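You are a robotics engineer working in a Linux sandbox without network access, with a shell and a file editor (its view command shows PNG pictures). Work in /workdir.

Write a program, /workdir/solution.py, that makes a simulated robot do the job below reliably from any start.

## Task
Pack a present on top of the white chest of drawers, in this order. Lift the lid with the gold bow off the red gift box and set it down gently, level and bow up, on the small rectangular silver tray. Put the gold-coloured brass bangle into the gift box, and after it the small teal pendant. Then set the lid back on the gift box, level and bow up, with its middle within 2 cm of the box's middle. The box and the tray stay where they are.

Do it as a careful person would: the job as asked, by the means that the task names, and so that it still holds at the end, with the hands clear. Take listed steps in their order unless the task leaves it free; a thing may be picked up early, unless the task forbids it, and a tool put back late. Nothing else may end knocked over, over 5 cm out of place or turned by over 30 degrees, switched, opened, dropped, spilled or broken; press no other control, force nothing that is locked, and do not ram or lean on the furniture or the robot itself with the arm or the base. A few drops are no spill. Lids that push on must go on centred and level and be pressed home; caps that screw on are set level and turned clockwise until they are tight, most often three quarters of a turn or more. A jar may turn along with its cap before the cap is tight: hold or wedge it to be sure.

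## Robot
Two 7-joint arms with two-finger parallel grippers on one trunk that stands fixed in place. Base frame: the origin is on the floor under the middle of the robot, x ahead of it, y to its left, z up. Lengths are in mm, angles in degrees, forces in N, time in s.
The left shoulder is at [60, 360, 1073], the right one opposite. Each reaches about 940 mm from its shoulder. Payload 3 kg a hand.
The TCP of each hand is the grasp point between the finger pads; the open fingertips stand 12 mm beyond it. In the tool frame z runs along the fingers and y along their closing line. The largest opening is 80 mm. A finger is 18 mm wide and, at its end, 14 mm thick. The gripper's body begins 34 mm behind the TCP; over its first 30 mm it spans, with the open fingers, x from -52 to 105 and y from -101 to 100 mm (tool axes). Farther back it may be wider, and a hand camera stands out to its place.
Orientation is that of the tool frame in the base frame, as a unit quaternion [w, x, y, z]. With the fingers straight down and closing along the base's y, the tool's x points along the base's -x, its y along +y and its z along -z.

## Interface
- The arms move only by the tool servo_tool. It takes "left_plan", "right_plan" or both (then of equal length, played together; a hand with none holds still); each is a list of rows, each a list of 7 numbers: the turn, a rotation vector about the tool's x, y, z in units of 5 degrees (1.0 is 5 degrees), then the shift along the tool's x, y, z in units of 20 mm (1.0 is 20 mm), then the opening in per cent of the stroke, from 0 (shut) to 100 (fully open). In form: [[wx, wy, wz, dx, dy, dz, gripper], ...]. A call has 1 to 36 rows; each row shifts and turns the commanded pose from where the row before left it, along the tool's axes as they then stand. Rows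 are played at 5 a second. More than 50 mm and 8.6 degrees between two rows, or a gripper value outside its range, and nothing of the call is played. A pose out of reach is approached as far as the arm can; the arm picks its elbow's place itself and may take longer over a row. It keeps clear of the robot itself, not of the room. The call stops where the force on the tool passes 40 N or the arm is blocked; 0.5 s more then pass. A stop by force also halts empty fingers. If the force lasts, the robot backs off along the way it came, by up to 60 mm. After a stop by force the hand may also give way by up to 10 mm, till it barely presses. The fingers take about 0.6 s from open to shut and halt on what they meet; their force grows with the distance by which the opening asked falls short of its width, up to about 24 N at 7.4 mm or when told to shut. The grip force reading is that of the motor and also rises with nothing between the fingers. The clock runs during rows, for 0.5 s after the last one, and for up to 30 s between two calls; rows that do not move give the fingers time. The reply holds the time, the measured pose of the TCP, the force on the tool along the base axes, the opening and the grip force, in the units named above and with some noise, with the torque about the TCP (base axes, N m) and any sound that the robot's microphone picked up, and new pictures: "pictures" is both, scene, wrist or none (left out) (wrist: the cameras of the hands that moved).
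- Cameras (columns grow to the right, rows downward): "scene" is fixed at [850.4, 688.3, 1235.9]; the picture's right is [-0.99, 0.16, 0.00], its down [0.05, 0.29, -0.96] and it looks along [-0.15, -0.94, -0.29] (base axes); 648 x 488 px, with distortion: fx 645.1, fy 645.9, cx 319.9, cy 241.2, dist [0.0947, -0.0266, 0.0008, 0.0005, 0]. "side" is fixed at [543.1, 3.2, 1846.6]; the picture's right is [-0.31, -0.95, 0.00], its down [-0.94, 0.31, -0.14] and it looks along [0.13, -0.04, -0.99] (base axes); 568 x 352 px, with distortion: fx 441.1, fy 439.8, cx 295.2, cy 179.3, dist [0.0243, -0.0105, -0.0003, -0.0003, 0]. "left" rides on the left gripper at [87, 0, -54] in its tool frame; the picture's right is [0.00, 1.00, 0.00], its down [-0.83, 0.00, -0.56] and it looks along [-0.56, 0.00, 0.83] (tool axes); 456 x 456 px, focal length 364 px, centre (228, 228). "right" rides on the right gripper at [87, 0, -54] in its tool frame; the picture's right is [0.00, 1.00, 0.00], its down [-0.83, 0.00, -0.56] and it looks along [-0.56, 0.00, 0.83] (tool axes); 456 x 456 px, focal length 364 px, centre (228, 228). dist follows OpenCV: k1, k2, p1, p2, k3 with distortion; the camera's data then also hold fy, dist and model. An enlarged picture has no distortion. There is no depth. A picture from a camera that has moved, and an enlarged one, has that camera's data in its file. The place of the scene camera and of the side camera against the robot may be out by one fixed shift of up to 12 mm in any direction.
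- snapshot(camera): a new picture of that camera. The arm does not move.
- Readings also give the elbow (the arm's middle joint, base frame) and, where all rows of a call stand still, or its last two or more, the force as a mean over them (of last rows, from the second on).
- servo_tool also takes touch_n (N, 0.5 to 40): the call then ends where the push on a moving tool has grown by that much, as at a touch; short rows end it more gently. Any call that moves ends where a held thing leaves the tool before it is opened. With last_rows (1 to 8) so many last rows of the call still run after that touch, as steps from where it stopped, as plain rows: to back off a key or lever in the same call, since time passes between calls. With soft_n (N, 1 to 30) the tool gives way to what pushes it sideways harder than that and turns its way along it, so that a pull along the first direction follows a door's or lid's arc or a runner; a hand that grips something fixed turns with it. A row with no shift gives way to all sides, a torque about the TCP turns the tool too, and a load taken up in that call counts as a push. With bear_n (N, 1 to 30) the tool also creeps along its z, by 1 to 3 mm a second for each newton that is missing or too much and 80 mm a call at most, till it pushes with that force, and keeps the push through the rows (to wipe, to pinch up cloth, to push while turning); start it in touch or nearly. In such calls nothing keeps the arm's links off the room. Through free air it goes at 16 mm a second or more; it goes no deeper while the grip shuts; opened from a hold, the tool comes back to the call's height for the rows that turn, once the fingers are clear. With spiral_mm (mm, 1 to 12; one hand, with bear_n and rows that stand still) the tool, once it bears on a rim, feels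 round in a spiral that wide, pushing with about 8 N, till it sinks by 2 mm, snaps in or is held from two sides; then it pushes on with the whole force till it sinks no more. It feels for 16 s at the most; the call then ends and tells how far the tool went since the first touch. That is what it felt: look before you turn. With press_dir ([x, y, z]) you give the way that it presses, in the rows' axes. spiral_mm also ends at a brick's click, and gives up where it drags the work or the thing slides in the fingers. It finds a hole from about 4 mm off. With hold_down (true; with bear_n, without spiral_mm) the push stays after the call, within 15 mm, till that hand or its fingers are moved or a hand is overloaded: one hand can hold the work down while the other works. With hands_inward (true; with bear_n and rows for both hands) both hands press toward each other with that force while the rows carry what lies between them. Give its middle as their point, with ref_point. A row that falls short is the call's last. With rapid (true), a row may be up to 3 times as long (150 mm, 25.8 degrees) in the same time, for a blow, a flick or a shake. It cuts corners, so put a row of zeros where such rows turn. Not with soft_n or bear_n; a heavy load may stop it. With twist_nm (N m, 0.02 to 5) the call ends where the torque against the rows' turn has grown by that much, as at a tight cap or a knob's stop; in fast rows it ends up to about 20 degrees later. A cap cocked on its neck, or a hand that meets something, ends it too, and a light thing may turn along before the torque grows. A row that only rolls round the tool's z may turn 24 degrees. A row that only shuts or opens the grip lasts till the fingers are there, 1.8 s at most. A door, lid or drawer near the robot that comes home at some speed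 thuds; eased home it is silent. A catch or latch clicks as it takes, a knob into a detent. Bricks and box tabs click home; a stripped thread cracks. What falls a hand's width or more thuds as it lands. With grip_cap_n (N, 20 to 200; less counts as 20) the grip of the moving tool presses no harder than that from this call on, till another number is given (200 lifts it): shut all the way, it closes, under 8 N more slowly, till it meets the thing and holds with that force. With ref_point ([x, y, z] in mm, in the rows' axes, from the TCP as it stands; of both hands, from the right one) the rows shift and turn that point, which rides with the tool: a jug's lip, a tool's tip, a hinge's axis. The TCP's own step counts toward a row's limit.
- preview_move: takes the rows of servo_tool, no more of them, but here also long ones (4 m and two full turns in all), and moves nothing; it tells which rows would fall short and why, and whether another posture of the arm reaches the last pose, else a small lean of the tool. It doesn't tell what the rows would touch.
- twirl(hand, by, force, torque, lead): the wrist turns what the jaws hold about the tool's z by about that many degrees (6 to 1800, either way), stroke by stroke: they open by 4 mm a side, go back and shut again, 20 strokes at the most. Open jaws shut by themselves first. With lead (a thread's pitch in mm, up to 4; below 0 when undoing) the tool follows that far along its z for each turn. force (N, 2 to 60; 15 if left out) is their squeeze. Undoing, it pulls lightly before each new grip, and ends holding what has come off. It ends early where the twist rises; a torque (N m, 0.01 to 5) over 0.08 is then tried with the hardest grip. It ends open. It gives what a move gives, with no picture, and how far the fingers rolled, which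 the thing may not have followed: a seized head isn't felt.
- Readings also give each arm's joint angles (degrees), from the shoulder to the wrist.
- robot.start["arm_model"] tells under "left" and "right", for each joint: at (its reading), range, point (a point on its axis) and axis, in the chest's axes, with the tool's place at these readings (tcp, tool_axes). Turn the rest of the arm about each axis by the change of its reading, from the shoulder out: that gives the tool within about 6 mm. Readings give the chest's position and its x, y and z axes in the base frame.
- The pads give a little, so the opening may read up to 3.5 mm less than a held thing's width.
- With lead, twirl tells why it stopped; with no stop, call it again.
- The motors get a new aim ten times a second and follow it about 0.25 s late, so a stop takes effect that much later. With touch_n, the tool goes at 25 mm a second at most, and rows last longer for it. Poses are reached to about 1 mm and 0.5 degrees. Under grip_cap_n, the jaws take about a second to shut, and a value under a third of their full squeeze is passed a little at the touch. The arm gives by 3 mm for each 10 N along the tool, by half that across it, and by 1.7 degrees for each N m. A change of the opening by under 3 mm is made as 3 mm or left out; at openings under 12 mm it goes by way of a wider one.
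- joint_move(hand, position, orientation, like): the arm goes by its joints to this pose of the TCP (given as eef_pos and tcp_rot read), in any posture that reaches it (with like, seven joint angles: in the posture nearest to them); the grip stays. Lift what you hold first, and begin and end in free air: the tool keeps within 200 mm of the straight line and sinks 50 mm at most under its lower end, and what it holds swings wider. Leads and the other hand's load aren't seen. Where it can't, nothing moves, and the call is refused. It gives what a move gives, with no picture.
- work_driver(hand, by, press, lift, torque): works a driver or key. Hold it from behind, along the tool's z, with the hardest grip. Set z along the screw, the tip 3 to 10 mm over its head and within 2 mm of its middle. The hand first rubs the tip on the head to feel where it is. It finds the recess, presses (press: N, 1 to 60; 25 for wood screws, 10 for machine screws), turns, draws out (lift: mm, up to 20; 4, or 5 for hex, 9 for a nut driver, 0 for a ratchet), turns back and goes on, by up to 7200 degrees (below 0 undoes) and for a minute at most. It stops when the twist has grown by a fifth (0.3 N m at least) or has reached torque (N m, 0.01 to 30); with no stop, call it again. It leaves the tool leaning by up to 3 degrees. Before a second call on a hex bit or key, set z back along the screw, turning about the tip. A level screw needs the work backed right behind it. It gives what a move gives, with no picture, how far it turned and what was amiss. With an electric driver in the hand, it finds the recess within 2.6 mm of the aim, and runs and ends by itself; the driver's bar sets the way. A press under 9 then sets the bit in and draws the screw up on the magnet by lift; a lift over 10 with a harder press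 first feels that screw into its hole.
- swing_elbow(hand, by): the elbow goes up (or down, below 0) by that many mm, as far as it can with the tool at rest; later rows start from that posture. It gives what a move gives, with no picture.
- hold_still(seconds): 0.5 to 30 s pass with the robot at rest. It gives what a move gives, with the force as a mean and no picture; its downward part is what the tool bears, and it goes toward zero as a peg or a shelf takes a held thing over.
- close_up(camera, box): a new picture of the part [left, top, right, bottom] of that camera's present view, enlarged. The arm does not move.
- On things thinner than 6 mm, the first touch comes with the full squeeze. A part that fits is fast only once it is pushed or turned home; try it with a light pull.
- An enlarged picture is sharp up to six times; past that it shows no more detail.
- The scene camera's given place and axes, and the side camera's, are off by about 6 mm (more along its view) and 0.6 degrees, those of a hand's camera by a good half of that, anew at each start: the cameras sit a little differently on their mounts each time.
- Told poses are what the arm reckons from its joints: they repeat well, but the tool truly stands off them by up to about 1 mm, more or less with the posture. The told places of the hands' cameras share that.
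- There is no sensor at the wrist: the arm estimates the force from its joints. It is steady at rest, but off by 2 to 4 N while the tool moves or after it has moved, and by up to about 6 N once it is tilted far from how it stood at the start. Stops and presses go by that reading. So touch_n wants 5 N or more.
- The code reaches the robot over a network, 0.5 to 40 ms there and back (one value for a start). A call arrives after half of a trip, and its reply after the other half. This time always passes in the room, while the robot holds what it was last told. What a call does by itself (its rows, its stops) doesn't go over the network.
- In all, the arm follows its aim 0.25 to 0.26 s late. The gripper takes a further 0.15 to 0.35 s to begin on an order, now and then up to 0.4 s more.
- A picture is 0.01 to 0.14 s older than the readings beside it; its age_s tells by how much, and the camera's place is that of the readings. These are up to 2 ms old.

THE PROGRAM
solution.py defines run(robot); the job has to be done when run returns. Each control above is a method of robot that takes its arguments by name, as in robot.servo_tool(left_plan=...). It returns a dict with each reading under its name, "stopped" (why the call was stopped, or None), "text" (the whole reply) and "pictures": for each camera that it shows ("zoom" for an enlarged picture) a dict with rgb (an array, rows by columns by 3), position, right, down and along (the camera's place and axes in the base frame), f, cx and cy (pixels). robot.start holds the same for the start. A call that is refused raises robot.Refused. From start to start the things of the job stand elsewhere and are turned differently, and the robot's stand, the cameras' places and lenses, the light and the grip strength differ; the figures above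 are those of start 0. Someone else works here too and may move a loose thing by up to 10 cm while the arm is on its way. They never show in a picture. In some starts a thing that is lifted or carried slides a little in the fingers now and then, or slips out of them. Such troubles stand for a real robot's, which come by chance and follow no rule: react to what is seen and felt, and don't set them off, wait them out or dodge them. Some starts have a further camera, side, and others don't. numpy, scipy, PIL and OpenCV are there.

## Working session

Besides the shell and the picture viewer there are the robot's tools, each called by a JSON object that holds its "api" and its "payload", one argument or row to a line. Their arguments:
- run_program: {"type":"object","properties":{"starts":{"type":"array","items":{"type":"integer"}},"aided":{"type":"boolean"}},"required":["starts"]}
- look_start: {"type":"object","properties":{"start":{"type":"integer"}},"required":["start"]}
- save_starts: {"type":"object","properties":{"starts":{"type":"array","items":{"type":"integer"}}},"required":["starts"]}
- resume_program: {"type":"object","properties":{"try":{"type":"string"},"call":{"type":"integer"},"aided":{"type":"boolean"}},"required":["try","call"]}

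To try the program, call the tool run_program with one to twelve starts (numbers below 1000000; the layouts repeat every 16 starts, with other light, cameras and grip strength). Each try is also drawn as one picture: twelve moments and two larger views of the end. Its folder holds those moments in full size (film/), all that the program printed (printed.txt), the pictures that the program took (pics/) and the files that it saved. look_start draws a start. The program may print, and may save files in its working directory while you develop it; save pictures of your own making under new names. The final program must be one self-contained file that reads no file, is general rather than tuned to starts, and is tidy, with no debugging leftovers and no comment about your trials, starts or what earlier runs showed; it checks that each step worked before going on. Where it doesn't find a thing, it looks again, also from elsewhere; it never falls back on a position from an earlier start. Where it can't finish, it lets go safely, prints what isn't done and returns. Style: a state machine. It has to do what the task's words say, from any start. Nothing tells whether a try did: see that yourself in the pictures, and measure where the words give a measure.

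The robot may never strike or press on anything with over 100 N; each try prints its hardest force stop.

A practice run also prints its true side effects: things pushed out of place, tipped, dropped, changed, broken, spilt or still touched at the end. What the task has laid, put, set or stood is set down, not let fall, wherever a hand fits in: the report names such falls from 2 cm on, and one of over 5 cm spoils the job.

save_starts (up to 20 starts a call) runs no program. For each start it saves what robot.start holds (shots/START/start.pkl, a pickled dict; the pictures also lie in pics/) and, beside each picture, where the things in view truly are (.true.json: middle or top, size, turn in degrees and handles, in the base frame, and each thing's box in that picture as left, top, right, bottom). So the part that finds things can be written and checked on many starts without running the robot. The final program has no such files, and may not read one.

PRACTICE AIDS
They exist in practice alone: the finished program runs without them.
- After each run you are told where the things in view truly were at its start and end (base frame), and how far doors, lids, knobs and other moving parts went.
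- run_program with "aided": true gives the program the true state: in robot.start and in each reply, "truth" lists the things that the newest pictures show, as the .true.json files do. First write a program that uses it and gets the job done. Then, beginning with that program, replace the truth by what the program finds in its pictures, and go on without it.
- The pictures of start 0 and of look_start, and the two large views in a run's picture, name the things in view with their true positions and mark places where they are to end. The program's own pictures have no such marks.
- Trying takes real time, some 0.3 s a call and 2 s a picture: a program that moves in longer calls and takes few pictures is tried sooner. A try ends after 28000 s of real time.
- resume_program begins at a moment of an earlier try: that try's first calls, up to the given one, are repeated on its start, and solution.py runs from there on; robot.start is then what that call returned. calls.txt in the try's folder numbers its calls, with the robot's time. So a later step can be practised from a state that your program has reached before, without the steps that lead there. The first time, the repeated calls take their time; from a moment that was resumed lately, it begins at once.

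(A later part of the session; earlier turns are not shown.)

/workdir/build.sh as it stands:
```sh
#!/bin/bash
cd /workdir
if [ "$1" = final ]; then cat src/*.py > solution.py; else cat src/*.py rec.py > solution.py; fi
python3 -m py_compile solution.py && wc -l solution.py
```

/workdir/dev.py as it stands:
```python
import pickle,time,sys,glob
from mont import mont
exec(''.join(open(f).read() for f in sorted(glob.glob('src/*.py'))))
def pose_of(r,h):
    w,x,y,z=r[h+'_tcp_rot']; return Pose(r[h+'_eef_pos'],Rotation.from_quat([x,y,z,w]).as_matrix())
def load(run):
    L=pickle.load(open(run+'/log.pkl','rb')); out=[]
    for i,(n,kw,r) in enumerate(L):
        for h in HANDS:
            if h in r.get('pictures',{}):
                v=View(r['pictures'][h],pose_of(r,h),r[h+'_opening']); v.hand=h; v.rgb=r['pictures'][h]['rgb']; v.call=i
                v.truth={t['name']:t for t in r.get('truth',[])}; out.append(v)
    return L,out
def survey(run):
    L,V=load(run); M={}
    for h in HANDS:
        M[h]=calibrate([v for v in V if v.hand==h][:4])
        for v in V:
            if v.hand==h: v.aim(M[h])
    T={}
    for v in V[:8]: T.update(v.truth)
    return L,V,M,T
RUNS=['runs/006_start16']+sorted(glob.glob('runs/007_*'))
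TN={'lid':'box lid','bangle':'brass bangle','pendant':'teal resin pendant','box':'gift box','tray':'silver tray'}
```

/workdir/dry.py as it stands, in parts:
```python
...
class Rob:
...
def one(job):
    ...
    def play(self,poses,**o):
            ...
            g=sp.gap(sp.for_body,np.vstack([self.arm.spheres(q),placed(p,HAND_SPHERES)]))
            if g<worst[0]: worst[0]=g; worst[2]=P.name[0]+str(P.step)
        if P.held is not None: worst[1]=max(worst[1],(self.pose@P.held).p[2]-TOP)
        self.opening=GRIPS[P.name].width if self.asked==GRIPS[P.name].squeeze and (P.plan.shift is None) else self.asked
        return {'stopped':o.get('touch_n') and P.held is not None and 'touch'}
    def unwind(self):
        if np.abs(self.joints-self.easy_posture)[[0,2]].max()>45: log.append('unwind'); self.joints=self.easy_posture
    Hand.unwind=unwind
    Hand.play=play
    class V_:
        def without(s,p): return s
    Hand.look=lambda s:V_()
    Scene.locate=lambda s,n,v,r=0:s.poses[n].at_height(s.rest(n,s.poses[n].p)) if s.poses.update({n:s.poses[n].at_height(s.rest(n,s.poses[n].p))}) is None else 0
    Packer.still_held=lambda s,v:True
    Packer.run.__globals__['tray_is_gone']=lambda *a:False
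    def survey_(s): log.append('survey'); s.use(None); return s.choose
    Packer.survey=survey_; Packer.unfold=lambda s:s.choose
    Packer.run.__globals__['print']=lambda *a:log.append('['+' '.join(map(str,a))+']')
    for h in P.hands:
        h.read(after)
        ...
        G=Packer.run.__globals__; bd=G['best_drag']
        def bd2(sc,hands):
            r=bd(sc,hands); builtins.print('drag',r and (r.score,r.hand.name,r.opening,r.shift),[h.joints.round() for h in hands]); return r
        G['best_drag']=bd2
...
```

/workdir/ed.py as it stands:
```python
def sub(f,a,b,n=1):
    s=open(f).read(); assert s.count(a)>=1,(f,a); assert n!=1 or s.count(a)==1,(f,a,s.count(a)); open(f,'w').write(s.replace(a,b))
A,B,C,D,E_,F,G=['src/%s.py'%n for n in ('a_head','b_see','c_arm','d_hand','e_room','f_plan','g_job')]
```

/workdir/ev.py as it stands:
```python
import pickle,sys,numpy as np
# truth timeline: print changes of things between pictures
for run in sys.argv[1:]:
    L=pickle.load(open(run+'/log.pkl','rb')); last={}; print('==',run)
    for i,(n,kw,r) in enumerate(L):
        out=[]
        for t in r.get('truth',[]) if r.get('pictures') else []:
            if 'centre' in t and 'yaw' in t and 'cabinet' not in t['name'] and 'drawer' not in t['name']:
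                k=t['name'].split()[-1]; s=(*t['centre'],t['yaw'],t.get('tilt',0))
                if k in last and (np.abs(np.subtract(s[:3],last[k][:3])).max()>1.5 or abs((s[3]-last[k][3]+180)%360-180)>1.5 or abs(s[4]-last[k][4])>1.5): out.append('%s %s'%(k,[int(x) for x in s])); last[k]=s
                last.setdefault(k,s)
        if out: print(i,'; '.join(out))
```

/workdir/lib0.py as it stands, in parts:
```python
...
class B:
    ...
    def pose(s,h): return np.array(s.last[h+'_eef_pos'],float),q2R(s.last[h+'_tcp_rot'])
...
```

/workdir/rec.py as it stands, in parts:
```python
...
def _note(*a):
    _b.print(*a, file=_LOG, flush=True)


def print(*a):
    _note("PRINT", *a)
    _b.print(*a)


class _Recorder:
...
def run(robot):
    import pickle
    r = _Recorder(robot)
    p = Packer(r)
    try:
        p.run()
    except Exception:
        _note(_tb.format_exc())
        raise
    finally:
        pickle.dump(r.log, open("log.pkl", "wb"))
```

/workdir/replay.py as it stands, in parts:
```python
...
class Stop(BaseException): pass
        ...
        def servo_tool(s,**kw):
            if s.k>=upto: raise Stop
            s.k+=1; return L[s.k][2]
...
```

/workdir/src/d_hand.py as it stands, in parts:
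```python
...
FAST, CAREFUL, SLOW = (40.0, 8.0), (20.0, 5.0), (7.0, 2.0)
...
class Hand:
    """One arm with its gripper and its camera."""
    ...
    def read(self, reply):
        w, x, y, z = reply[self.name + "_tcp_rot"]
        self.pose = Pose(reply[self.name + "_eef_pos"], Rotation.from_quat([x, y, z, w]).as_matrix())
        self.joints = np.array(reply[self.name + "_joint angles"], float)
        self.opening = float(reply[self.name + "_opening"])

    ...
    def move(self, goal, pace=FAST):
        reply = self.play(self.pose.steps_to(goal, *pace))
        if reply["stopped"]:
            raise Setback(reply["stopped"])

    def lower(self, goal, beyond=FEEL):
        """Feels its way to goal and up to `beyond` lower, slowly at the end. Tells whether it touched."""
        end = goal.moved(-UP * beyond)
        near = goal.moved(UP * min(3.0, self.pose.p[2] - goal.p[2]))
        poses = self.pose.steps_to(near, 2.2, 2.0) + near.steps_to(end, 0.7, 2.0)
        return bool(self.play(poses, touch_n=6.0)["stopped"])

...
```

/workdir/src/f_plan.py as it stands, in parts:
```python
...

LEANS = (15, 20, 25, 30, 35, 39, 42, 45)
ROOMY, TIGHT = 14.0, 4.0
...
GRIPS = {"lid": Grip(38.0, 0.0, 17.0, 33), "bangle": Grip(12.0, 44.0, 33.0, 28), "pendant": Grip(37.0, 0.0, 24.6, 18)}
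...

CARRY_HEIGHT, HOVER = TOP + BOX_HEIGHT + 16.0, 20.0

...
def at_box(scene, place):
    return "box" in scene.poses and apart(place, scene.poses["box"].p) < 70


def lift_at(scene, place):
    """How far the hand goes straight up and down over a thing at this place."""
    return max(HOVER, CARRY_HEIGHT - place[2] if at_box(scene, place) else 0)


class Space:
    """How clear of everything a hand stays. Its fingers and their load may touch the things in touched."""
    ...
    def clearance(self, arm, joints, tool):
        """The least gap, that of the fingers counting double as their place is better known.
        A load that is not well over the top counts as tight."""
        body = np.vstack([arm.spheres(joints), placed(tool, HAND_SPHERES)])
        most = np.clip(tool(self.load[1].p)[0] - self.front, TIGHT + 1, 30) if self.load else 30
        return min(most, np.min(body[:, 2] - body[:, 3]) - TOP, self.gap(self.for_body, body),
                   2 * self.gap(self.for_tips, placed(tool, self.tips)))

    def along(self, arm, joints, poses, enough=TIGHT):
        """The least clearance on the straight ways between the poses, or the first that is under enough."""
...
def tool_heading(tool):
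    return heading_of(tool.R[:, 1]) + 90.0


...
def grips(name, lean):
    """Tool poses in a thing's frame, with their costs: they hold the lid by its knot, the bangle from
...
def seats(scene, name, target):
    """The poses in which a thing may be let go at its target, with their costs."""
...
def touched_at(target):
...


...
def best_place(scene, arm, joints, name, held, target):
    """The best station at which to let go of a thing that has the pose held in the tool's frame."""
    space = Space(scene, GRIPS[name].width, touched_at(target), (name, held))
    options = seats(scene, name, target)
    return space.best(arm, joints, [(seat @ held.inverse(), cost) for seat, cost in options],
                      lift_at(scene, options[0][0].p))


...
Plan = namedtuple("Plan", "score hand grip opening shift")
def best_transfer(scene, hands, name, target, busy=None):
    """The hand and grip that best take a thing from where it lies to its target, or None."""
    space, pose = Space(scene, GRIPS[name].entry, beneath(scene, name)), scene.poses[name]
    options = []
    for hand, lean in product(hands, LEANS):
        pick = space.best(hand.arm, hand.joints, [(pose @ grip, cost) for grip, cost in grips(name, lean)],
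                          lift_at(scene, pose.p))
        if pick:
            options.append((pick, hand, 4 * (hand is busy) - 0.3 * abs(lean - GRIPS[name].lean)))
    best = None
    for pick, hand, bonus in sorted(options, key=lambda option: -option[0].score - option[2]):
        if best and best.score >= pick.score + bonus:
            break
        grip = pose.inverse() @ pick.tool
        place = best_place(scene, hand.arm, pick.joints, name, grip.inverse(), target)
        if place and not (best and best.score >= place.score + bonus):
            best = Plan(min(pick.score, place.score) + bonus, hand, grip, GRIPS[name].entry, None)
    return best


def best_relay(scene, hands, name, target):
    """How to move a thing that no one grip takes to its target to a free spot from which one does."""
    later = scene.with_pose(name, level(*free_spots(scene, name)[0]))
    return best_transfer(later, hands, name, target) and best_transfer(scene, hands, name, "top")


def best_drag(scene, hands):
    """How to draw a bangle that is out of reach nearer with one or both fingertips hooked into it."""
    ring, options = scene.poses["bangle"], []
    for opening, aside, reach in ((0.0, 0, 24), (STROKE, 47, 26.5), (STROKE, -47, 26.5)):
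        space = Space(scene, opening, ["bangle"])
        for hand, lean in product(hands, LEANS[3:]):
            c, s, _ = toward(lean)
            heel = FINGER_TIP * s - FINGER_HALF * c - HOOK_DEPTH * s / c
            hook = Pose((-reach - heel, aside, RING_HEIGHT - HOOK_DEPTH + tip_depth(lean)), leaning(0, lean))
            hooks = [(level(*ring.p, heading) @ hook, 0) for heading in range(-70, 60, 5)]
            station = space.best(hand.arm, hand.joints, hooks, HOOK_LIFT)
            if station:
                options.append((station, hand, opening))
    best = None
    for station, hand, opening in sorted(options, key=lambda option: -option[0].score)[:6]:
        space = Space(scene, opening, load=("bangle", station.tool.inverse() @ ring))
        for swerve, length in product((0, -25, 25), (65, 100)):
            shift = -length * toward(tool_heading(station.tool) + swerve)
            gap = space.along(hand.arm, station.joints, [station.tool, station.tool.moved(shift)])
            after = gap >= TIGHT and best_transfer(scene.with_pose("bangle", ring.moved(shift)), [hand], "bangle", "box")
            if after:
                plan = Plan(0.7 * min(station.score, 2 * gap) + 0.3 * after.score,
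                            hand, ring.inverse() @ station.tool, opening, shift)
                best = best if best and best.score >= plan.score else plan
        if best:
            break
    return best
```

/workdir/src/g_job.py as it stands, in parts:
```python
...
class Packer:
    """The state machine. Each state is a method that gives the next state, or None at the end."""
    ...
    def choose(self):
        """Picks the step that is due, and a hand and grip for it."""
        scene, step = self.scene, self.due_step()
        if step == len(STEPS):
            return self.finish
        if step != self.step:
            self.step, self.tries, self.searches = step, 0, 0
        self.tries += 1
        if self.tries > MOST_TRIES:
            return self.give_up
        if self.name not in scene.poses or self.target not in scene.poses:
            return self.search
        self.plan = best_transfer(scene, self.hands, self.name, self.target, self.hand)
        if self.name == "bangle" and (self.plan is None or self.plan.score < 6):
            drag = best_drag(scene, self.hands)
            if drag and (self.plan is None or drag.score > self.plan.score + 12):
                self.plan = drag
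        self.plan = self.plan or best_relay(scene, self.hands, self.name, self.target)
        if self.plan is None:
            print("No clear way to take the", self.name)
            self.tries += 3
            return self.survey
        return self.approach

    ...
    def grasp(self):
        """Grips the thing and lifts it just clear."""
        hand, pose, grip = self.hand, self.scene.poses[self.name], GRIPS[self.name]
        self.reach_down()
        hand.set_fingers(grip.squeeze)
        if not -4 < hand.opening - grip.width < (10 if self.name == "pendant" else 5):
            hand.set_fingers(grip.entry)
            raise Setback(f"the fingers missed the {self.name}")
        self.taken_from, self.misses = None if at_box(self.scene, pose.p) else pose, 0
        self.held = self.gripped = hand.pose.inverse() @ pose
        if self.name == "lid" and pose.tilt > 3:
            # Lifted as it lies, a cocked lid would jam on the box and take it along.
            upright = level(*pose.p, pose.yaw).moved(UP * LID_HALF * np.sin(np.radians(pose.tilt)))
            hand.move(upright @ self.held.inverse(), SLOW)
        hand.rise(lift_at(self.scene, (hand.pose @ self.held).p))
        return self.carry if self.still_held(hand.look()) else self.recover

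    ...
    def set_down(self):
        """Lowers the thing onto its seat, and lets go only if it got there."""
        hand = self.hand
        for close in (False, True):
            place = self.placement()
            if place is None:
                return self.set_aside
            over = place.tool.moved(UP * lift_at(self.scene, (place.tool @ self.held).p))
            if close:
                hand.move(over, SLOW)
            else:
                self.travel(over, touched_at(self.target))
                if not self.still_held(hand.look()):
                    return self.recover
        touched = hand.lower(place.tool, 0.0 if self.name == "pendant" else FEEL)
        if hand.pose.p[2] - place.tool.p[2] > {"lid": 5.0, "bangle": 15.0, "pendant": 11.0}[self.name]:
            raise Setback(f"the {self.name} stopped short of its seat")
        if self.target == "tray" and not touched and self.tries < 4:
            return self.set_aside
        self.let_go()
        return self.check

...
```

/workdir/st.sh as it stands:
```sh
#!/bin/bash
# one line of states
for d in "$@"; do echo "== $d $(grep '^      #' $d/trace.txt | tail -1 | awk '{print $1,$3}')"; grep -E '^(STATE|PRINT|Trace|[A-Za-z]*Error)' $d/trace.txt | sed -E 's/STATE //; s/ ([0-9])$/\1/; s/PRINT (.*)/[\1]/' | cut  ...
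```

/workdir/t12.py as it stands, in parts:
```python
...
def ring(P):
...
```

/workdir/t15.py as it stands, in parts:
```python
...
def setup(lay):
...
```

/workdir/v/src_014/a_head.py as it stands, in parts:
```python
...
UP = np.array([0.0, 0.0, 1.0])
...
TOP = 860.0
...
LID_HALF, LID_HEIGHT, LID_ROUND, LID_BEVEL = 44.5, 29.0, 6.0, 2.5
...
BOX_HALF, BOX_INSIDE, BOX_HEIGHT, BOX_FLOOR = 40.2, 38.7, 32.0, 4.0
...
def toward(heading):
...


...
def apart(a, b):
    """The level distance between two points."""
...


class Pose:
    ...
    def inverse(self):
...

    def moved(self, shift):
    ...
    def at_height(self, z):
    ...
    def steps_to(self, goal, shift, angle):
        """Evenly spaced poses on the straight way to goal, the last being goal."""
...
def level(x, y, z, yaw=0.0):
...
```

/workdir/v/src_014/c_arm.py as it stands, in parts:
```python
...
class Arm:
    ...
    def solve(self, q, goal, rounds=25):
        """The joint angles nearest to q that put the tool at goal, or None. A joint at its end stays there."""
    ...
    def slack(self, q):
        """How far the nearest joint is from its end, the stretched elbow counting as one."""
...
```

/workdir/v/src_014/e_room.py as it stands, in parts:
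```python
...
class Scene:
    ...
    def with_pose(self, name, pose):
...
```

```bash
cd /workdir; export OMP_NUM_THREADS=1; python3 - <<'EOF'
s=open('dry.py').read()
s=s.replace("    Hand.play=play\n","    Hand.play=play\n    def lower(self,goal,beyond=9): self.play(self.pose.steps_to(goal,5,2)); return beyond>0\n    Hand.lower=lower\n")
open('dry.py','w').write(s)
EOF
cat > t21.py <<'EOF'
from t15 import *
for lay,xy in ((8,(900,-17)),(1,(903,-17)),(8,(940,-85)),(8,(960,-100)),(8,(992,-85))):
    P,sc=setup(lay); sc.poses['box']=level(*xy,TOP); h=P.hands[1]
    print(lay,xy,'front',sc.front,'d %.0f'%apart(sc.poses['box'].p,h.arm.shoulder))
    for name in ('lid','bangle','pendant'):
      for lean in (35,39,42,45,50,55,60):
        grip=grips(name,lean)[0][0]; held=grip.inverse(); out=[]
        space=Space(sc,GRIPS[name].width,touched_at('box'),(name,held))
        for up in (0,10,20) if name!='lid' else (0,):
            best=None
            for yaw in range(-20,61,10) if name!='lid' else (0,):
                z={'lid':6,'bangle':4,'pendant':10.5}[name]
                tool=level(*xy,TOP+z+up,yaw)@grip; r=[]
                for t in (tool,tool.at_height(tool.p[2]-z-up+48)):
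                    q=h.arm.solve(h.joints,t); r.append(-99 if q is None else -50 if h.arm.slack(q)<0 else space.clearance(h.arm,q,t))
                if best is None or min(r)>min(best): best=r
            out.append('%3.0f/%3.0f'%tuple(best))
        print('  ',name,lean,out)
EOF
python3 t21.py
```

```text
8 (900, -17) front 570.0 d 907
   lid 35 ['-99/-99']
   lid 39 [' 30/ 18']
   lid 42 [' 30/ 17']
   lid 45 [' 30/ 16']
   lid 50 [' 30/ 15']
   lid 55 [' 26/ 15']
   lid 60 [' 11/ 16']
   bangle 35 ['-99/-99', '  8/ 30', ' 17/ 30']
   bangle 39 ['  5/ 23', ' 13/ 23', ' 17/ 23']
   bangle 42 ['  3/ 18', ' 10/ 22', ' 16/ 22']
   bangle 45 ['  1/ 16', '  7/ 21', ' 13/ 21']
   bangle 50 [' -3/ 10', '  2/ 10', '  8/ 20']
   bangle 55 ['-12/  6', ' -2/  6', '  3/ 17']
   bangle 60 ['-10/ 10', ' -8/ 10', ' -2/  1']
   pendant 35 ['-99/-99', '-99/-99', '-99/-99']
   pendant 39 ['  9/ 23', ' 17/ 23', ' 18/ 23']
   pendant 42 ['  5/ 22', ' 14/ 22', ' 17/ 22']
   pendant 45 ['  4/ 14', ' 11/ 21', ' 17/ 21']
   pendant 50 [' -1/ 10', '  4/ 18', ' 11/ 18']
   pendant 55 [' -8/  7', ' -1/  7', '  6/ 17']
   pendant 60 ['-13/  7', ' -7/ -1', ' -0/  4']
1 (903, -17) front 570.0 d 910
   lid 35 ['-99/-99']
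   lid 39 [' 30/ 18']
   lid 42 [' 30/ 17']
   lid 45 [' 30/ 16']
   lid 50 [' 30/ 15']
   lid 55 [' 26/ 15']
   lid 60 ['  4/ 16']
   bangle 35 ['-99/-99', '-99/-99', '-99/-99']
   bangle 39 [' 10/ 30', ' 18/ 30', ' 27/ 30']
   bangle 42 ['  8/ 30', ' 18/ 30', ' 28/ 30']
   bangle 45 ['  6/ 30', ' 16/ 30', ' 26/ 30']
   bangle 50 ['  3/ 30', ' 13/ 30', ' 22/ 30']
   bangle 55 [' -1/ 25', '  9/ 29', ' 15/ 29']
   bangle 60 [' -5/ 17', '  2/ 17', '  7/ 20']
   pendant 35 ['-99/-99', '-99/-99', '-99/-99']
   pendant 39 ['  8/ 30', ' 20/ 30', ' 28/ 30']
   pendant 42 [' 11/ 30', ' 21/ 30', ' 29/ 30']
   pendant 45 [' 10/ 30', ' 20/ 30', ' 27/ 30']
   pendant 50 ['  6/ 30', ' 16/ 30', ' 23/ 30']
   pendant 55 ['  2/ 22', ' 11/ 26', ' 17/ 30']
   pendant 60 [' -2/ 14', '  4/ 16', '  7/ 16']
8 (940, -85) front 570.0 d 922
   lid 35 ['-99/-99']
   lid 39 ['-99/-99']
   lid 42 ['-99/-99']
   lid 45 [' 30/ 15']
   lid 50 [' 30/ 15']
   lid 55 [' 26/ 15']
   lid 60 [' 12/ 16']
   bangle 35 ['-99/-99', '-99/-99', '-99/-99']
   bangle 39 ['-99/-99', '-99/-99', '-99/-99']
   bangle 42 ['-99/-99', '-99/-99', '-99/-99']
   bangle 45 ['-99/-99', '-99/-99', ' 22/ 30']
   bangle 50 ['  3/ 30', ' 13/ 30', ' 22/ 30']
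   bangle 55 [' -1/ 30', '  9/ 30', ' 19/ 30']
   bangle 60 ['-12/ 24', ' -1/ 24', ' 10/ 24']
   pendant 35 ['-99/-99', '-99/-99', '-99/-99']
   pendant 39 ['-99/-99', '-99/-99', '-99/-99']
   pendant 42 ['-99/-99', '-99/-99', '-99/-99']
   pendant 45 ['-99/-99', '-99/-99', '-99/-99']
   pendant 50 ['-99/-99', ' 13/ 30', ' 23/ 30']
   pendant 55 ['  2/ 30', ' 12/ 30', ' 20/ 30']
   pendant 60 ['-12/ 16', ' -2/ 16', '  7/ 16']
8 (960, -100) front 570.0 d 937
   lid 35 ['-99/-99']
   lid 39 ['-99/-99']
   lid 42 ['-99/-99']
   lid 45 ['-99/-99']
   lid 50 ['-99/-99']
   lid 55 ['-99/-99']
   lid 60 ['-99/ 16']
   bangle 35 ['-99/-99', '-99/-99', '-99/-99']
   bangle 39 ['-99/-99', '-99/-99', '-99/-99']
   bangle 42 ['-99/-99', '-99/-99', '-99/-99']
   bangle 45 ['-99/-99', '-99/-99', '-99/-99']
   bangle 50 ['-99/-99', '-99/-99', '-99/-99']
   bangle 55 ['-99/-99', '-99/-99', '-99/-99']
   bangle 60 ['-99/-99', '-99/-99', '-99/-99']
   pendant 35 ['-99/-99', '-99/-99', '-99/-99']
   pendant 39 ['-99/-99', '-99/-99', '-99/-99']
   pendant 42 ['-99/-99', '-99/-99', '-99/-99']
   pendant 45 ['-99/-99', '-99/-99', '-99/-99']
   pendant 50 ['-99/-99', '-99/-99', '-99/-99']
   pendant 55 ['-99/-99', '-99/-99', '-99/-99']
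   pendant 60 ['-99/-99', '-99/-99', '-99/-99']
8 (992, -85) front 570.0 d 972
   lid 35 ['-99/-99']
   lid 39 ['-99/-99']
   lid 42 ['-99/-99']
   lid 45 ['-99/-99']
   lid 50 ['-99/-99']
   lid 55 ['-99/-99']
   lid 60 ['-99/-99']
   bangle 35 ['-99/-99', '-99/-99', '-99/-99']
   bangle 39 ['-99/-99', '-99/-99', '-99/-99']
   bangle 42 ['-99/-99', '-99/-99', '-99/-99']
   bangle 45 ['-99/-99', '-99/-99', '-99/-99']
   bangle 50 ['-99/-99', '-99/-99', '-99/-99']
   bangle 55 ['-99/-99', '-99/-99', '-99/-99']
   bangle 60 ['-99/-99', '-99/-99', '-99/-99']
   pendant 35 ['-99/-99', '-99/-99', '-99/-99']
   pendant 39 ['-99/-99', '-99/-99', '-99/-99']
   pendant 42 ['-99/-99', '-99/-99', '-99/-99']
   pendant 45 ['-99/-99', '-99/-99', '-99/-99']
   pendant 50 ['-99/-99', '-99/-99', '-99/-99']
   pendant 55 ['-99/-99', '-99/-99', '-99/-99']
   pendant 60 ['-99/-99', '-99/-99', '-99/-99']
```

```bash
cd /workdir; export OMP_NUM_THREADS=1; python3 - <<'EOF'
from ed import *
sub(F,'LEANS = (15, 20, 25, 30, 35, 39, 42, 45)','LEANS = (15, 20, 25, 30, 35, 39, 42, 45, 50)')
sub(F,'''CARRY_HEIGHT, HOVER = TOP + BOX_HEIGHT + 16.0, 20.0''','''CARRY_HEIGHT, HOVER, SHORT = TOP + BOX_HEIGHT + 16.0, 20.0, 12.0''')
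sub(F,'''    """The best station at which to let go of a thing that has the pose held in the tool's frame."""
    space = Space(scene, GRIPS[name].width, touched_at(target), (name, held))
    options = seats(scene, name, target)
    return space.best(arm, joints, [(seat @ held.inverse(), cost) for seat, cost in options],
                      lift_at(scene, options[0][0].p))
''','''    """The best station at which to let go of a thing that has the pose held in the tool's frame; or None.
    The hand feels its way into the box, so at a pinch it will do if the way is clear to a little short of there."""
    space = Space(scene, GRIPS[name].width, touched_at(target), (name, held))
    options = seats(scene, name, target)
    for short in (0.0, SHORT) if target == "box" and name != "lid" else (0.0,):
        tools = [(seat.moved(UP * short) @ held.inverse(), cost + 2 * short) for seat, cost in options]
        station = space.best(arm, joints, tools, lift_at(scene, options[0][0].p) - short)
        if station:
            return station._replace(tool=station.tool.moved(-UP * short))
    return None
''')
sub(F,'''def best_drag(scene, hands):
    """How to draw a bangle that is out of reach nearer with one or both fingertips hooked into it."""''','''def best_drag(scene, hands, least):
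    """How to draw a bangle that is hard to reach nearer with one or both fingertips hooked into it; or None.
    Both the drag and the transfer after it have to score over least."""''')
sub(F,'''        for hand, lean in product(hands, LEANS[3:]):''','''        for hand, lean in product(hands, LEANS[3:-1]):''')
sub(F,'''    best = None
    for station, hand, opening in sorted(options, key=lambda option: -option[0].score)[:6]:
        space = Space(scene, opening, load=("bangle", station.tool.inverse() @ ring))
        for swerve, length in product((0, -25, 25), (65, 100)):
            shift = -length * toward(tool_heading(station.tool) + swerve)
            gap = space.along(hand.arm, station.joints, [station.tool, station.tool.moved(shift)])
            after = gap >= TIGHT and best_transfer(scene.with_pose("bangle", ring.moved(shift)), [hand], "bangle", "box")
            if after:
                plan = Plan(0.7 * min(station.score, 2 * gap) + 0.3 * after.score,
                            hand, ring.inverse() @ station.tool, opening, shift)
                best = best if best and best.score >= plan.score else plan
        if best:
            break
    return best''','''    for station, hand, opening in sorted(options, key=lambda option: -option[0].score)[:6]:
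        space, plans = Space(scene, opening, load=("bangle", station.tool.inverse() @ ring)), []
        for swerve, length in product((0, -25, 25), (65, 100)):
            shift = -length * toward(tool_heading(station.tool) + swerve)
            gap = space.along(hand.arm, station.joints, [station.tool, station.tool.moved(shift)])
            score, later = min(station.score, 2 * gap), scene.with_pose("bangle", ring.moved(shift))
            after = gap >= TIGHT and score > least and best_transfer(later, [hand], "bangle", "box")
            if after and after.score > least:
                plans.append(Plan(0.7 * score + 0.3 * after.score, hand, ring.inverse() @ station.tool, opening, shift))
        if plans:
            return max(plans, key=lambda plan: plan.score)
    return None''')
sub(G,'''        self.plan = best_transfer(scene, self.hands, self.name, self.target, self.hand)
        if self.name == "bangle" and (self.plan is None or self.plan.score < 6):
            drag = best_drag(scene, self.hands)
            if drag and (self.plan is None or drag.score > self.plan.score + 12):
                self.plan = drag
        self.plan = self.plan or best_relay(scene, self.hands, self.name, self.target)
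''','''        plan = best_transfer(scene, self.hands, self.name, self.target, self.hand)
        if self.name == "bangle" and (plan is None or plan.score < 6):
            plan = best_drag(scene, self.hands, plan.score + 8 if plan else -np.inf) or plan
        self.plan = plan or best_relay(scene, self.hands, self.name, self.target)
''')
sub(G,'''        if hand.pose.p[2] - place.tool.p[2] > {"lid": 5.0, "bangle": 15.0, "pendant": 11.0}[self.name]:''','''        if hand.pose.p[2] - place.tool.p[2] > {"lid": 5.0, "bangle": 16.0, "pendant": 12.0}[self.name]:''')
s=open('dry.py').read().replace("def bd2(sc,hands):\n            r=bd(sc,hands)","def bd2(sc,hands,l):\n            r=bd(sc,hands,l)"); open('dry.py','w').write(s)
EOF
./build.sh; time python3 dry.py '{(1,2),(8,2),(11,7),(0,3)}|{(l,0) for l in (1,6,7,9,12,14,15)}'
```

```text
1654 solution.py
 0 3 BAD tray->[951.  84.] d932 f381 t7 h0 g99 [No clear way to take the lid] survey [No clear way to take the lid] survey [No clear way to take the lid] survey [Not done: the lid onto the tray; the bangle into the box; the pendant into the box; the lid onto the box]
 1 0 ok   t17 h48 g7b1 l:R39/3(20) bDRAG:R42/-35(11) b:R35/30(8) p:R35/32(17) l:R39/22(26)
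 1 2 ok  box->[903. -17.] d910 f333 t50 h48 g7b1 l:R39/3(13) bDRAG:R42/-35(10) b:R39/-8(0) p:R42/47(3) l:R42/28(20)
 6 0 ok   t25 h48 g2b1 l:L42/3(17) REPLAN bDRAG:R45/-50(11) b:R35/-15(20) p:R20/-11(35) l:L42/-10(19)
 7 0 ok   t9 h48 g8p2 l:R25/4(30) b:R20/15(30) p:R15/-59(-2) l:R25/20(35)
 8 2 ok  box->[900. -17.] d907 f330 t144 h73 g-2b1 l:R39/3(14) b:R42/45(-27) p:R39/6(-14) l:R39/6(21)
 9 0 ok   t12 h72 g6b1 l:R15/4(30) b:R45/15(-4) p:R25/14(24) l:R15/41(35)
11 7 BAD tray->[961.  99.] d938 f389 t9 h0 g99 [No clear way to take the lid] survey [No clear way to take the lid] survey [No clear way to take the lid] survey [Not done: the lid onto the tray; the bangle into the box; the pendant into the box; the lid onto the box]
12 0 ok   t11 h48 g10p2 l:R25/3(29) b:R20/22(30) p:R45/-9(-1) l:R30/40(34)
14 0 ok   t11 h48 g11b1 l:L30/4(26) b:L20/15(9) p:L25/-33(28) l:L25/-20(34)
15 0 ok   t19 h48 g13b1 l:R20/3(31) bDRAG:R35/0(23) b:R20/15(30) p:R20/-48(35) l:R20/34(36)
9 of 11
real	3m15.297s
user	5m10.998s
sys	0m0.422s
```

```bash
cd /workdir; sed -n '58,68p' runs/014_start52/calls.txt | cut -c1-160; grep -n '#6[0-9] \|#7[0-3] \|STATE' runs/014_start52/trace.txt | sed -n '8,30p' | cut -c1-150
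```

```text
58 102.5 s servo_tool
59 103.3 s servo_tool
60 104.8 s servo_tool
61 105.6 s servo_tool
62 108.3 s servo_tool
63 116.0 s servo_tool
64 120.3 s servo_tool
65 121.8 s servo_tool
66 123.0 s servo_tool
67 123.8 s servo_tool
68 124.5 s servo_tool
72:STATE survey 0
94:      #60 r t=105 n=5 [649.4, -70.2, 1243.8] op 80.0 F[-1, -4, 2] q[20, -2, 8, 110, -35, 36, -129] 
95:      #61 r t=106 n=1 [649.4, -69.8, 1243.8] op 80.0 F[0, -4, 2] q[20, -2, 8, 110, -35, 36, -129] PIC 
97:      #62 r t=108 n=11 [559.6, -450.1, 1152.1] op 80.0 F[-1, -1, 0] q[18, -28, -28, 144, -14, 26, -181] 
103:STATE choose 0
105:STATE approach 0
106:      #63 r t=116 n=2 [559.3, -450.8, 1151.8] op 38.4 F[-2, -2, 0] q[17, -27, -28, 144, -14, 26, -181] 
107:      #64 r t=120 n=14 [742.5, 8.3, 984.1] op 38.4 F[-1, -3, 0] q[32, 34, -4, 91, -18, 30, -143] 
108:      #65 r t=122 n=1 [742.3, 8.8, 983.4] op 38.4 F[-1, -3, 0] q[33, 34, -4, 91, -18, 30, -143] PIC 
111:      #66 r t=123 n=2 [788.4, 12.3, 969.8] op 38.4 F[-3, -3, 1] q[30, 44, -3, 78, -17, 34, -145] 
112:      #67 r t=124 n=1 [788.2, 12.6, 957.2] op 38.4 F[-1, -4, 1] q[30, 44, -3, 78, -17, 32, -144] 
113:      #68 r t=124 n=1 [788.2, 12.2, 956.7] op 38.4 F[-1, -4, 1] q[30, 44, -3, 78, -17, 32, -144] PIC 
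116:STATE grasp 0
117:      #69 r t=125 n=1 [789.1, 12.3, 957.1] op 38.4 F[0, -3, 1] q[31, 45, -4, 78, -18, 33, -143] 
118:      #70 r t=129 n=17 [789.4, 11.5, 929.0] op 38.4 F[-2, -2, 0] q[32, 47, -5, 78, -17, 30, -144] 
119:      #71 r t=131 n=2 [788.3, 11.2, 929.0] op 15.5 F[-1, -2, 0] q[31, 47, -5, 78, -17, 30, -144] 
120:      #72 r t=132 n=4 [789.2, 11.6, 956.8] op 15.5 F[0, -2, -1] q[31, 45, -4, 78, -17, 33, -145] 
121:      #73 r t=133 n=1 [789.2, 11.7, 956.8] op 15.5 F[0, -2, -1] q[31, 45, -4, 78, -17, 33, -145] PIC 
124:STATE carry 0
130:STATE set_down 0
140:STATE check 0
146:STATE choose 0
148:STATE approach 1
```

```bash
cd /workdir; python3 - <<'EOF'
from ed import *
sub('rec.py','''    r = _Recorder(robot)
    p = Packer(r)
''','''    r = _Recorder(robot)
    resumed = robot.start["time_s"] > 5
    if resumed:
        _note("resumed", list(robot.start))
        z = [[0, 0, 0, 0, 0, 0, 100]]
        r.start = {**robot.start, **robot.servo_tool(left_plan=z, right_plan=z, pictures="wrist")}
        if "arm_model" not in r.start:
            r.start["arm_model"] = pickle.load(open("/workdir/runs/014_start52/log.pkl", "rb"))[0][2]["arm_model"]
        r.log[0] = ("start", {}, r.start)
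    p = Packer(r)
    if resumed:
        for h in p.hands:
            h.easy_posture = h.joints
        p.unfold = p.survey
''')
EOF
./build.sh
```

```text
1666 solution.py
```

{"api": "resume_program", "payload": {
  "try": "014_start52",
  "call": 62,
  "aided": true
}}

```text
start 52: the program ran to its end; ended at 302 s after 122 calls; force stops 0; side effects: none; picture: runs/015_start52/film.png
truly, at the start (base frame, mm): box lid middle [799.0, 13.0, 892.0], turned 180.0 degrees; silver tray top [669.0, 15.0, 864.0], turned 172.0 degrees; brass bangle middle [770.0, -165.0, 868.0], turned 148.0 degrees; gift box middle [799.0, 13.0, 876.0], turned 180.0 degrees; teal resin pendant middle [687.0, 123.0, 863.0], turned 5.0 degrees; kitchen scale tare button middle [634.0, 275.0, 879.0], slid to -0.0 (shut 0.0, open 2.0); kitchen scale middle [720.0, 330.0, 869.0], turned -90.0 degrees; rubber stamp middle [670.0, -212.0, 899.0], turned -90.0 degrees; ink pad middle [720.0, -332.0, 868.0], turned -90.0 degrees; bottom left small parts cabinet drawer middle [965.0, 145.0, 1160.0], slid to 0.0 (shut 0.0, open 125.0); middle left small parts cabinet drawer middle [965.0, 145.0, 1257.0], slid to 0.0 (shut 0.0, open 125.0); silver display tray middle [669.0, 15.0, 864.0], turned 172.0 degrees; bottom right small parts cabinet drawer middle [965.0, -146.0, 1160.0], slid to 0.0 (shut 0.0, open 125.0)
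truly, at the end (base frame, mm): box lid middle [798.0, 13.0, 892.0], turned -175.0 degrees; silver tray top [669.0, 15.0, 864.0], turned 172.0 degrees; brass bangle middle [796.0, 9.0, 872.0], turned 149.0 degrees; gift box middle [797.0, 12.0, 876.0], turned -175.0 degrees; teal resin pendant middle [792.0, 11.0, 867.0], turned 61.0 degrees; kitchen scale tare button middle [634.0, 275.0, 879.0], slid to -0.0 (shut 0.0, open 2.0); ink pad middle [720.0, -332.0, 868.0], turned -90.0 degrees; kitchen scale middle [720.0, 330.0, 869.0], turned -90.0 degrees; rubber stamp middle [670.0, -212.0, 899.0], turned -90.0 degrees
truly, parts that move: kitchen scale tare button slides from 0 (shut) to 2 (open) mm: -0 at the start, -0 to -0 on the way, -0 at the end; bottom left small parts cabinet drawer slides from 0 (shut) to 125 (open) mm: 0 at the start, 0 to 0 on the way, 0 at the end; middle left small parts cabinet drawer slides from 0 (shut) to 125 (open) mm: 0 at the start, 0 to 0 on the way, 0 at the end; bottom right small parts cabinet drawer slides from 0 (shut) to 125 (open) mm: 0 at the start, 0 to 0 on the way, 0 at the end; middle right small parts cabinet drawer slides from 0 (shut) to 125 (open) mm: 0 at the start, 0 to 0 on the way, 0 at the end; top right small parts cabinet drawer slides from 0 (shut) to 125 (open) mm: 0 at the start, 0 to 0 on the way, 0 at the end; top left small parts cabinet drawer slides from 0 (shut) to 125 (open) mm: 0 at the start, 0 to 0 on the way, 0 at the end; middle second small parts cabinet drawer slides from 0 (shut) to 125 (open) mm: 0 at the start, 0 to 0 on the way, 0 at the end
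The present is packed.
```

```bash
cd /workdir; ./st.sh runs/015_start52; python3 ev.py runs/015_start52 | grep -v pen; grep -v '^        truth' runs/015_start52/trace.txt | awk '/STATE survey/,/STATE check 0/' | cut -c1-190 | grep -v '#[0-9] \|#1[0-9] ' | head -50
```

```text
== runs/015_start52 #121 t=302
survey0 OK0 OK1 OK2 OK3 choose3 finish3 [The present is packed.] 
== runs/015_start52
28 lid [802, 12, 938, -175, 0]; box [801, 12, 906, -175, 12]
31 lid [600, -23, 936, -153, 0]; box [797, 12, 876, -175, 0]
34 lid [671, 14, 916, -153, 0]
41 lid [672, 14, 895, -153, 0]
53 bangle [770, -165, 887, 147, 0]
56 bangle [728, -19, 930, 156, 0]
59 bangle [797, 13, 917, 151, 1]
66 bangle [795, 8, 872, 149, 0]
70 card [970, 390, 860, 180, 0]
73 card [970, 250, 860, 180, 0]; card [970, 390, 860, 180, 0]
107 lid [673, 13, 914, -155, 0]
110 lid [703, -4, 935, -175, 0]
112 lid [796, 12, 935, -176, 0]
119 lid [798, 13, 892, -175, 0]
STATE survey 0
    locate tray -> [672.0, 14.0, 860.0] yaw -8.0 tilt 0.0   nfit 0 
    locate lid -> [801.4, 12.8, 881.2] yaw 2.0 tilt 13.3   nfit 2 [801.4, 12.8, 881.2] yaw 2.0 tilt 13.3 0.84 1.00 | [804.6, 11.1, 860.2] yaw 2.1 tilt 0.0 0.33 1.00
    locate bangle -> [772.4, -165.1, 860.0] yaw -0.0 tilt 0.0   nfit 2 [772.3, -165.1, 860.9] yaw -1.3 tilt 1.1 0.74 1.00 | [772.4, -165.1, 860.2] yaw -3.9 tilt 0.0 0.74 1.00
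    locate pendant -> [688.5, 118.3, 860.0] yaw 96.7 tilt 0.0   nfit 2 [688.3, 118.5, 857.5] yaw -0.1 tilt 0.0 0.94 1.00 | [688.5, 118.3, 860.0] yaw 1.7 tilt 0.0 0.97 1.00
STATE choose 0
    plan lid right score 30 lean 20 head 5
STATE approach 0
    locate lid -> [801.6, 12.5, 880.2] yaw 1.8 tilt 13.8   nfit 2 [801.6, 12.5, 880.2] yaw 1.8 tilt 13.8 0.84 1.00 | [800.0, 10.3, 866.0] yaw 1.8 tilt 0.0 0.33 1.00
      #20 r t=147 n=2 [788.8, 12.1, 970.2] op 38.4 F[-2, -2, 1] q[40, 44, -15, 82, -10, 26, -147] 
      #21 r t=148 n=1 [788.0, 11.9, 955.9] op 38.4 F[-3, -2, 0] q[40, 44, -16, 82, -10, 24, -146] 
      #22 r t=149 n=1 [787.8, 12.0, 955.9] op 38.4 F[-2, -2, 0] q[40, 44, -16, 82, -10, 24, -146] PIC 
    locate lid -> [802.0, 12.5, 880.2] yaw 1.8 tilt 13.8   nfit 2 [802.0, 12.5, 880.2] yaw 1.8 tilt 13.8 0.81 0.71 | [800.5, 12.6, 866.0] yaw 1.8 tilt 0.0 0.36 0.74
STATE grasp 0
      #23 r t=150 n=1 [787.8, 12.0, 955.9] op 38.4 F[-2, -2, 0] q[40, 44, -16, 82, -10, 24, -146] 
      #24 r t=154 n=17 [788.9, 11.3, 929.0] op 38.4 F[-3, -2, 2] q[39, 47, -15, 82, -10, 22, -145] 
      #25 r t=155 n=2 [788.9, 11.4, 929.2] op 15.5 F[-2, -1, 2] q[39, 47, -15, 82, -10, 22, -145] 
      #26 r t=157 n=7 [800.6, 11.1, 939.8] op 15.5 F[-1, -2, 0] q[32, 52, -6, 64, -4, 46, -155] 
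      #27 r t=158 n=3 [801.0, 11.7, 961.0] op 15.5 F[-1, -1, -3] q[32, 51, -6, 64, -4, 48, -155] 
      #28 r t=159 n=1 [800.9, 11.7, 960.8] op 15.5 F[-1, -1, -2] q[32, 51, -6, 64, -4, 48, -155] PIC 
    still_held True held [-15.   -0.   48.3]   nfit 1 [803.1, 12.0, 910.3] yaw 4.9 tilt 0.8 0.87 0.46
STATE carry 0
      #29 r t=162 n=11 [599.1, -22.4, 960.5] op 15.5 F[-2, -1, -1] q[32, 16, 1, 122, -6, 24, -170] 
      #30 r t=163 n=1 [599.5, -23.5, 958.5] op 15.5 F[-2, -2, -1] q[31, 16, 1, 122, -6, 23, -170] 
      #31 r t=164 n=1 [599.6, -23.5, 958.8] op 15.5 F[-2, -2, -1] q[31, 16, 1, 122, -6, 23, -170] PIC 
    still_held True held [-14.9  -0.1  48.4]   nfit 1 [601.5, -22.9, 908.2] yaw 26.7 tilt 0.3 0.99 0.70
STATE set_down 0
      #32 r t=165 n=4 [669.8, 14.2, 959.2] op 15.5 F[-2, -2, 0] q[32, 28, 0, 103, -3, 31, -174] 
      #33 r t=166 n=1 [670.5, 13.0, 939.2] op 15.5 F[1, -1, 2] q[32, 30, 0, 103, -3, 28, -174] 
      #34 r t=167 n=1 [670.5, 12.9, 938.8] op 15.5 F[0, -1, 2] q[32, 30, 0, 104, -3, 28, -174] PIC 
    still_held True held [-15.   -0.1  48.3]   nfit 1 [672.1, 13.5, 888.2] yaw 27.4 tilt 0.1 0.99 0.70
      #35 r t=168 n=1 [670.0, 13.9, 939.8] op 15.5 F[0, -1, 2] q[32, 30, 0, 103, -3, 28, -173] 
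      #36 r t=173 n=26 [670.9, 12.7, 918.0] op 15.5 F[1, -3, 2] q[32, 32, 0, 104, -4, 25, -173] STOP stopped in row 23 (right hand): the force on the tool changed by as much as was asked; th
      #37 r t=174 n=2 [670.9, 12.8, 917.9] op 37.5 F[1, -3, 1] q[32, 32, -1, 104, -4, 26, -172] 
      #38 r t=176 n=3 [670.8, 12.8, 937.9] op 37.5 F[-2, -3, -1] q[32, 30, 0, 104, -4, 28, -172] 
STATE check 0
```

```bash
cd /workdir; python3 - <<'EOF'
from ed import *
sub(G,'''            # Lifted as it lies, a cocked lid would jam on the box and take it along.
            upright = level(*pose.p, pose.yaw).moved(UP * LID_HALF * np.sin(np.radians(pose.tilt)))
            hand.move(upright @ self.held.inverse(), SLOW)
''','''            # A cocked lid may be jammed on the box and would take it along: a light push frees it.
            upright, sag = level(*pose.p, pose.yaw) @ self.held.inverse(), LID_HALF * np.sin(np.radians(pose.tilt))
            if at_box(self.scene, pose.p):
                hand.lower(upright.moved(-UP * sag), 0.0)
            hand.move(upright.moved(UP * sag), SLOW)
''')
EOF
./build.sh
```

```text
1668 solution.py
```

{"api": "resume_program", "payload": {
  "try": "014_start52",
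  "call": 62,
  "aided": true
}}

```text
start 52: the program ran to its end; ended at 302 s after 123 calls; force stops 0; side effects: none; picture: runs/016_start52/film.png
truly, at the start (base frame, mm): box lid middle [799.0, 13.0, 892.0], turned 180.0 degrees; silver tray top [669.0, 15.0, 864.0], turned 172.0 degrees; brass bangle middle [770.0, -165.0, 868.0], turned 148.0 degrees; gift box middle [799.0, 13.0, 876.0], turned 180.0 degrees; teal resin pendant middle [687.0, 123.0, 863.0], turned 5.0 degrees; kitchen scale tare button middle [634.0, 275.0, 879.0], slid to -0.0 (shut 0.0, open 2.0); kitchen scale middle [720.0, 330.0, 869.0], turned -90.0 degrees; rubber stamp middle [670.0, -212.0, 899.0], turned -90.0 degrees; ink pad middle [720.0, -332.0, 868.0], turned -90.0 degrees; bottom left small parts cabinet drawer middle [965.0, 145.0, 1160.0], slid to 0.0 (shut 0.0, open 125.0); middle left small parts cabinet drawer middle [965.0, 145.0, 1257.0], slid to 0.0 (shut 0.0, open 125.0); silver display tray middle [669.0, 15.0, 864.0], turned 172.0 degrees; bottom right small parts cabinet drawer middle [965.0, -146.0, 1160.0], slid to 0.0 (shut 0.0, open 125.0)
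truly, at the end (base frame, mm): box lid middle [801.0, 14.0, 892.0], turned -176.0 degrees; silver tray top [669.0, 15.0, 864.0], turned 172.0 degrees; brass bangle middle [802.0, 16.0, 872.0], turned 157.0 degrees; gift box middle [801.0, 13.0, 876.0], turned -175.0 degrees; teal resin pendant middle [796.0, 16.0, 867.0], turned 65.0 degrees; kitchen scale tare button middle [634.0, 275.0, 879.0], slid to -0.0 (shut 0.0, open 2.0); ink pad middle [720.0, -332.0, 868.0], turned -90.0 degrees; kitchen scale middle [720.0, 330.0, 869.0], turned -90.0 degrees; rubber stamp middle [670.0, -212.0, 899.0], turned -90.0 degrees
truly, parts that move: kitchen scale tare button slides from 0 (shut) to 2 (open) mm: -0 at the start, -0 to -0 on the way, -0 at the end; bottom left small parts cabinet drawer slides from 0 (shut) to 125 (open) mm: 0 at the start, 0 to 0 on the way, 0 at the end; middle left small parts cabinet drawer slides from 0 (shut) to 125 (open) mm: 0 at the start, 0 to 0 on the way, 0 at the end; bottom right small parts cabinet drawer slides from 0 (shut) to 125 (open) mm: 0 at the start, 0 to 0 on the way, 0 at the end; top left small parts cabinet drawer slides from 0 (shut) to 125 (open) mm: 0 at the start, 0 to 0 on the way, 0 at the end; middle second small parts cabinet drawer slides from 0 (shut) to 125 (open) mm: 0 at the start, 0 to 0 on the way, 0 at the end; bottom second small parts cabinet drawer slides from 0 (shut) to 125 (open) mm: 0 at the start, 0 to 0 on the way, 0 at the end; top second small parts cabinet drawer slides from 0 (shut) to 125 (open) mm: 0 at the start, 0 to 0 on the way, 0 at the end
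The present is packed.
```

```bash
cd /workdir; python3 ev.py runs/016_start52 | grep -v pen | head -6; grep -v '^        truth' runs/016_start52/trace.txt | awk '/STATE grasp 0/,/STATE carry 0/' | cut -c1-190
```

```text
== runs/016_start52
29 lid [802, 13, 939, -175, 1]; box [801, 13, 876, -175, 0]
32 lid [603, -28, 936, -148, 0]
35 lid [671, 14, 916, -148, 0]
42 lid [672, 14, 895, -153, 0]
54 bangle [769, -165, 888, 147, 0]
STATE grasp 0
      #23 r t=147 n=1 [788.8, 11.5, 957.0] op 38.4 F[-1, -3, 2] q[40, 44, -15, 82, -10, 24, -146] 
      #24 r t=151 n=17 [787.8, 12.3, 929.2] op 38.4 F[0, -1, 3] q[40, 47, -16, 82, -11, 23, -144] 
      #25 r t=152 n=2 [787.8, 12.2, 929.3] op 15.5 F[0, -2, 3] q[40, 47, -16, 82, -11, 23, -144] 
      #26 r t=155 n=12 [799.9, 12.8, 920.3] op 15.5 F[-2, -2, 2] q[32, 54, -6, 65, -4, 44, -154] 
      #27 r t=156 n=4 [799.9, 12.6, 941.7] op 15.5 F[1, -2, -1] q[32, 52, -6, 64, -4, 46, -154] 
      #28 r t=158 n=3 [800.3, 12.7, 962.0] op 15.5 F[-1, -2, -1] q[32, 50, -6, 64, -5, 48, -154] 
      #29 r t=158 n=1 [800.2, 12.7, 961.9] op 15.5 F[-1, -2, -1] q[32, 50, -6, 64, -5, 48, -154] PIC 
    still_held True held [-14.7  -0.4  48.8]   nfit 1 [803.0, 13.1, 911.0] yaw 4.9 tilt 0.6 0.87 0.46
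STATE carry 0
```

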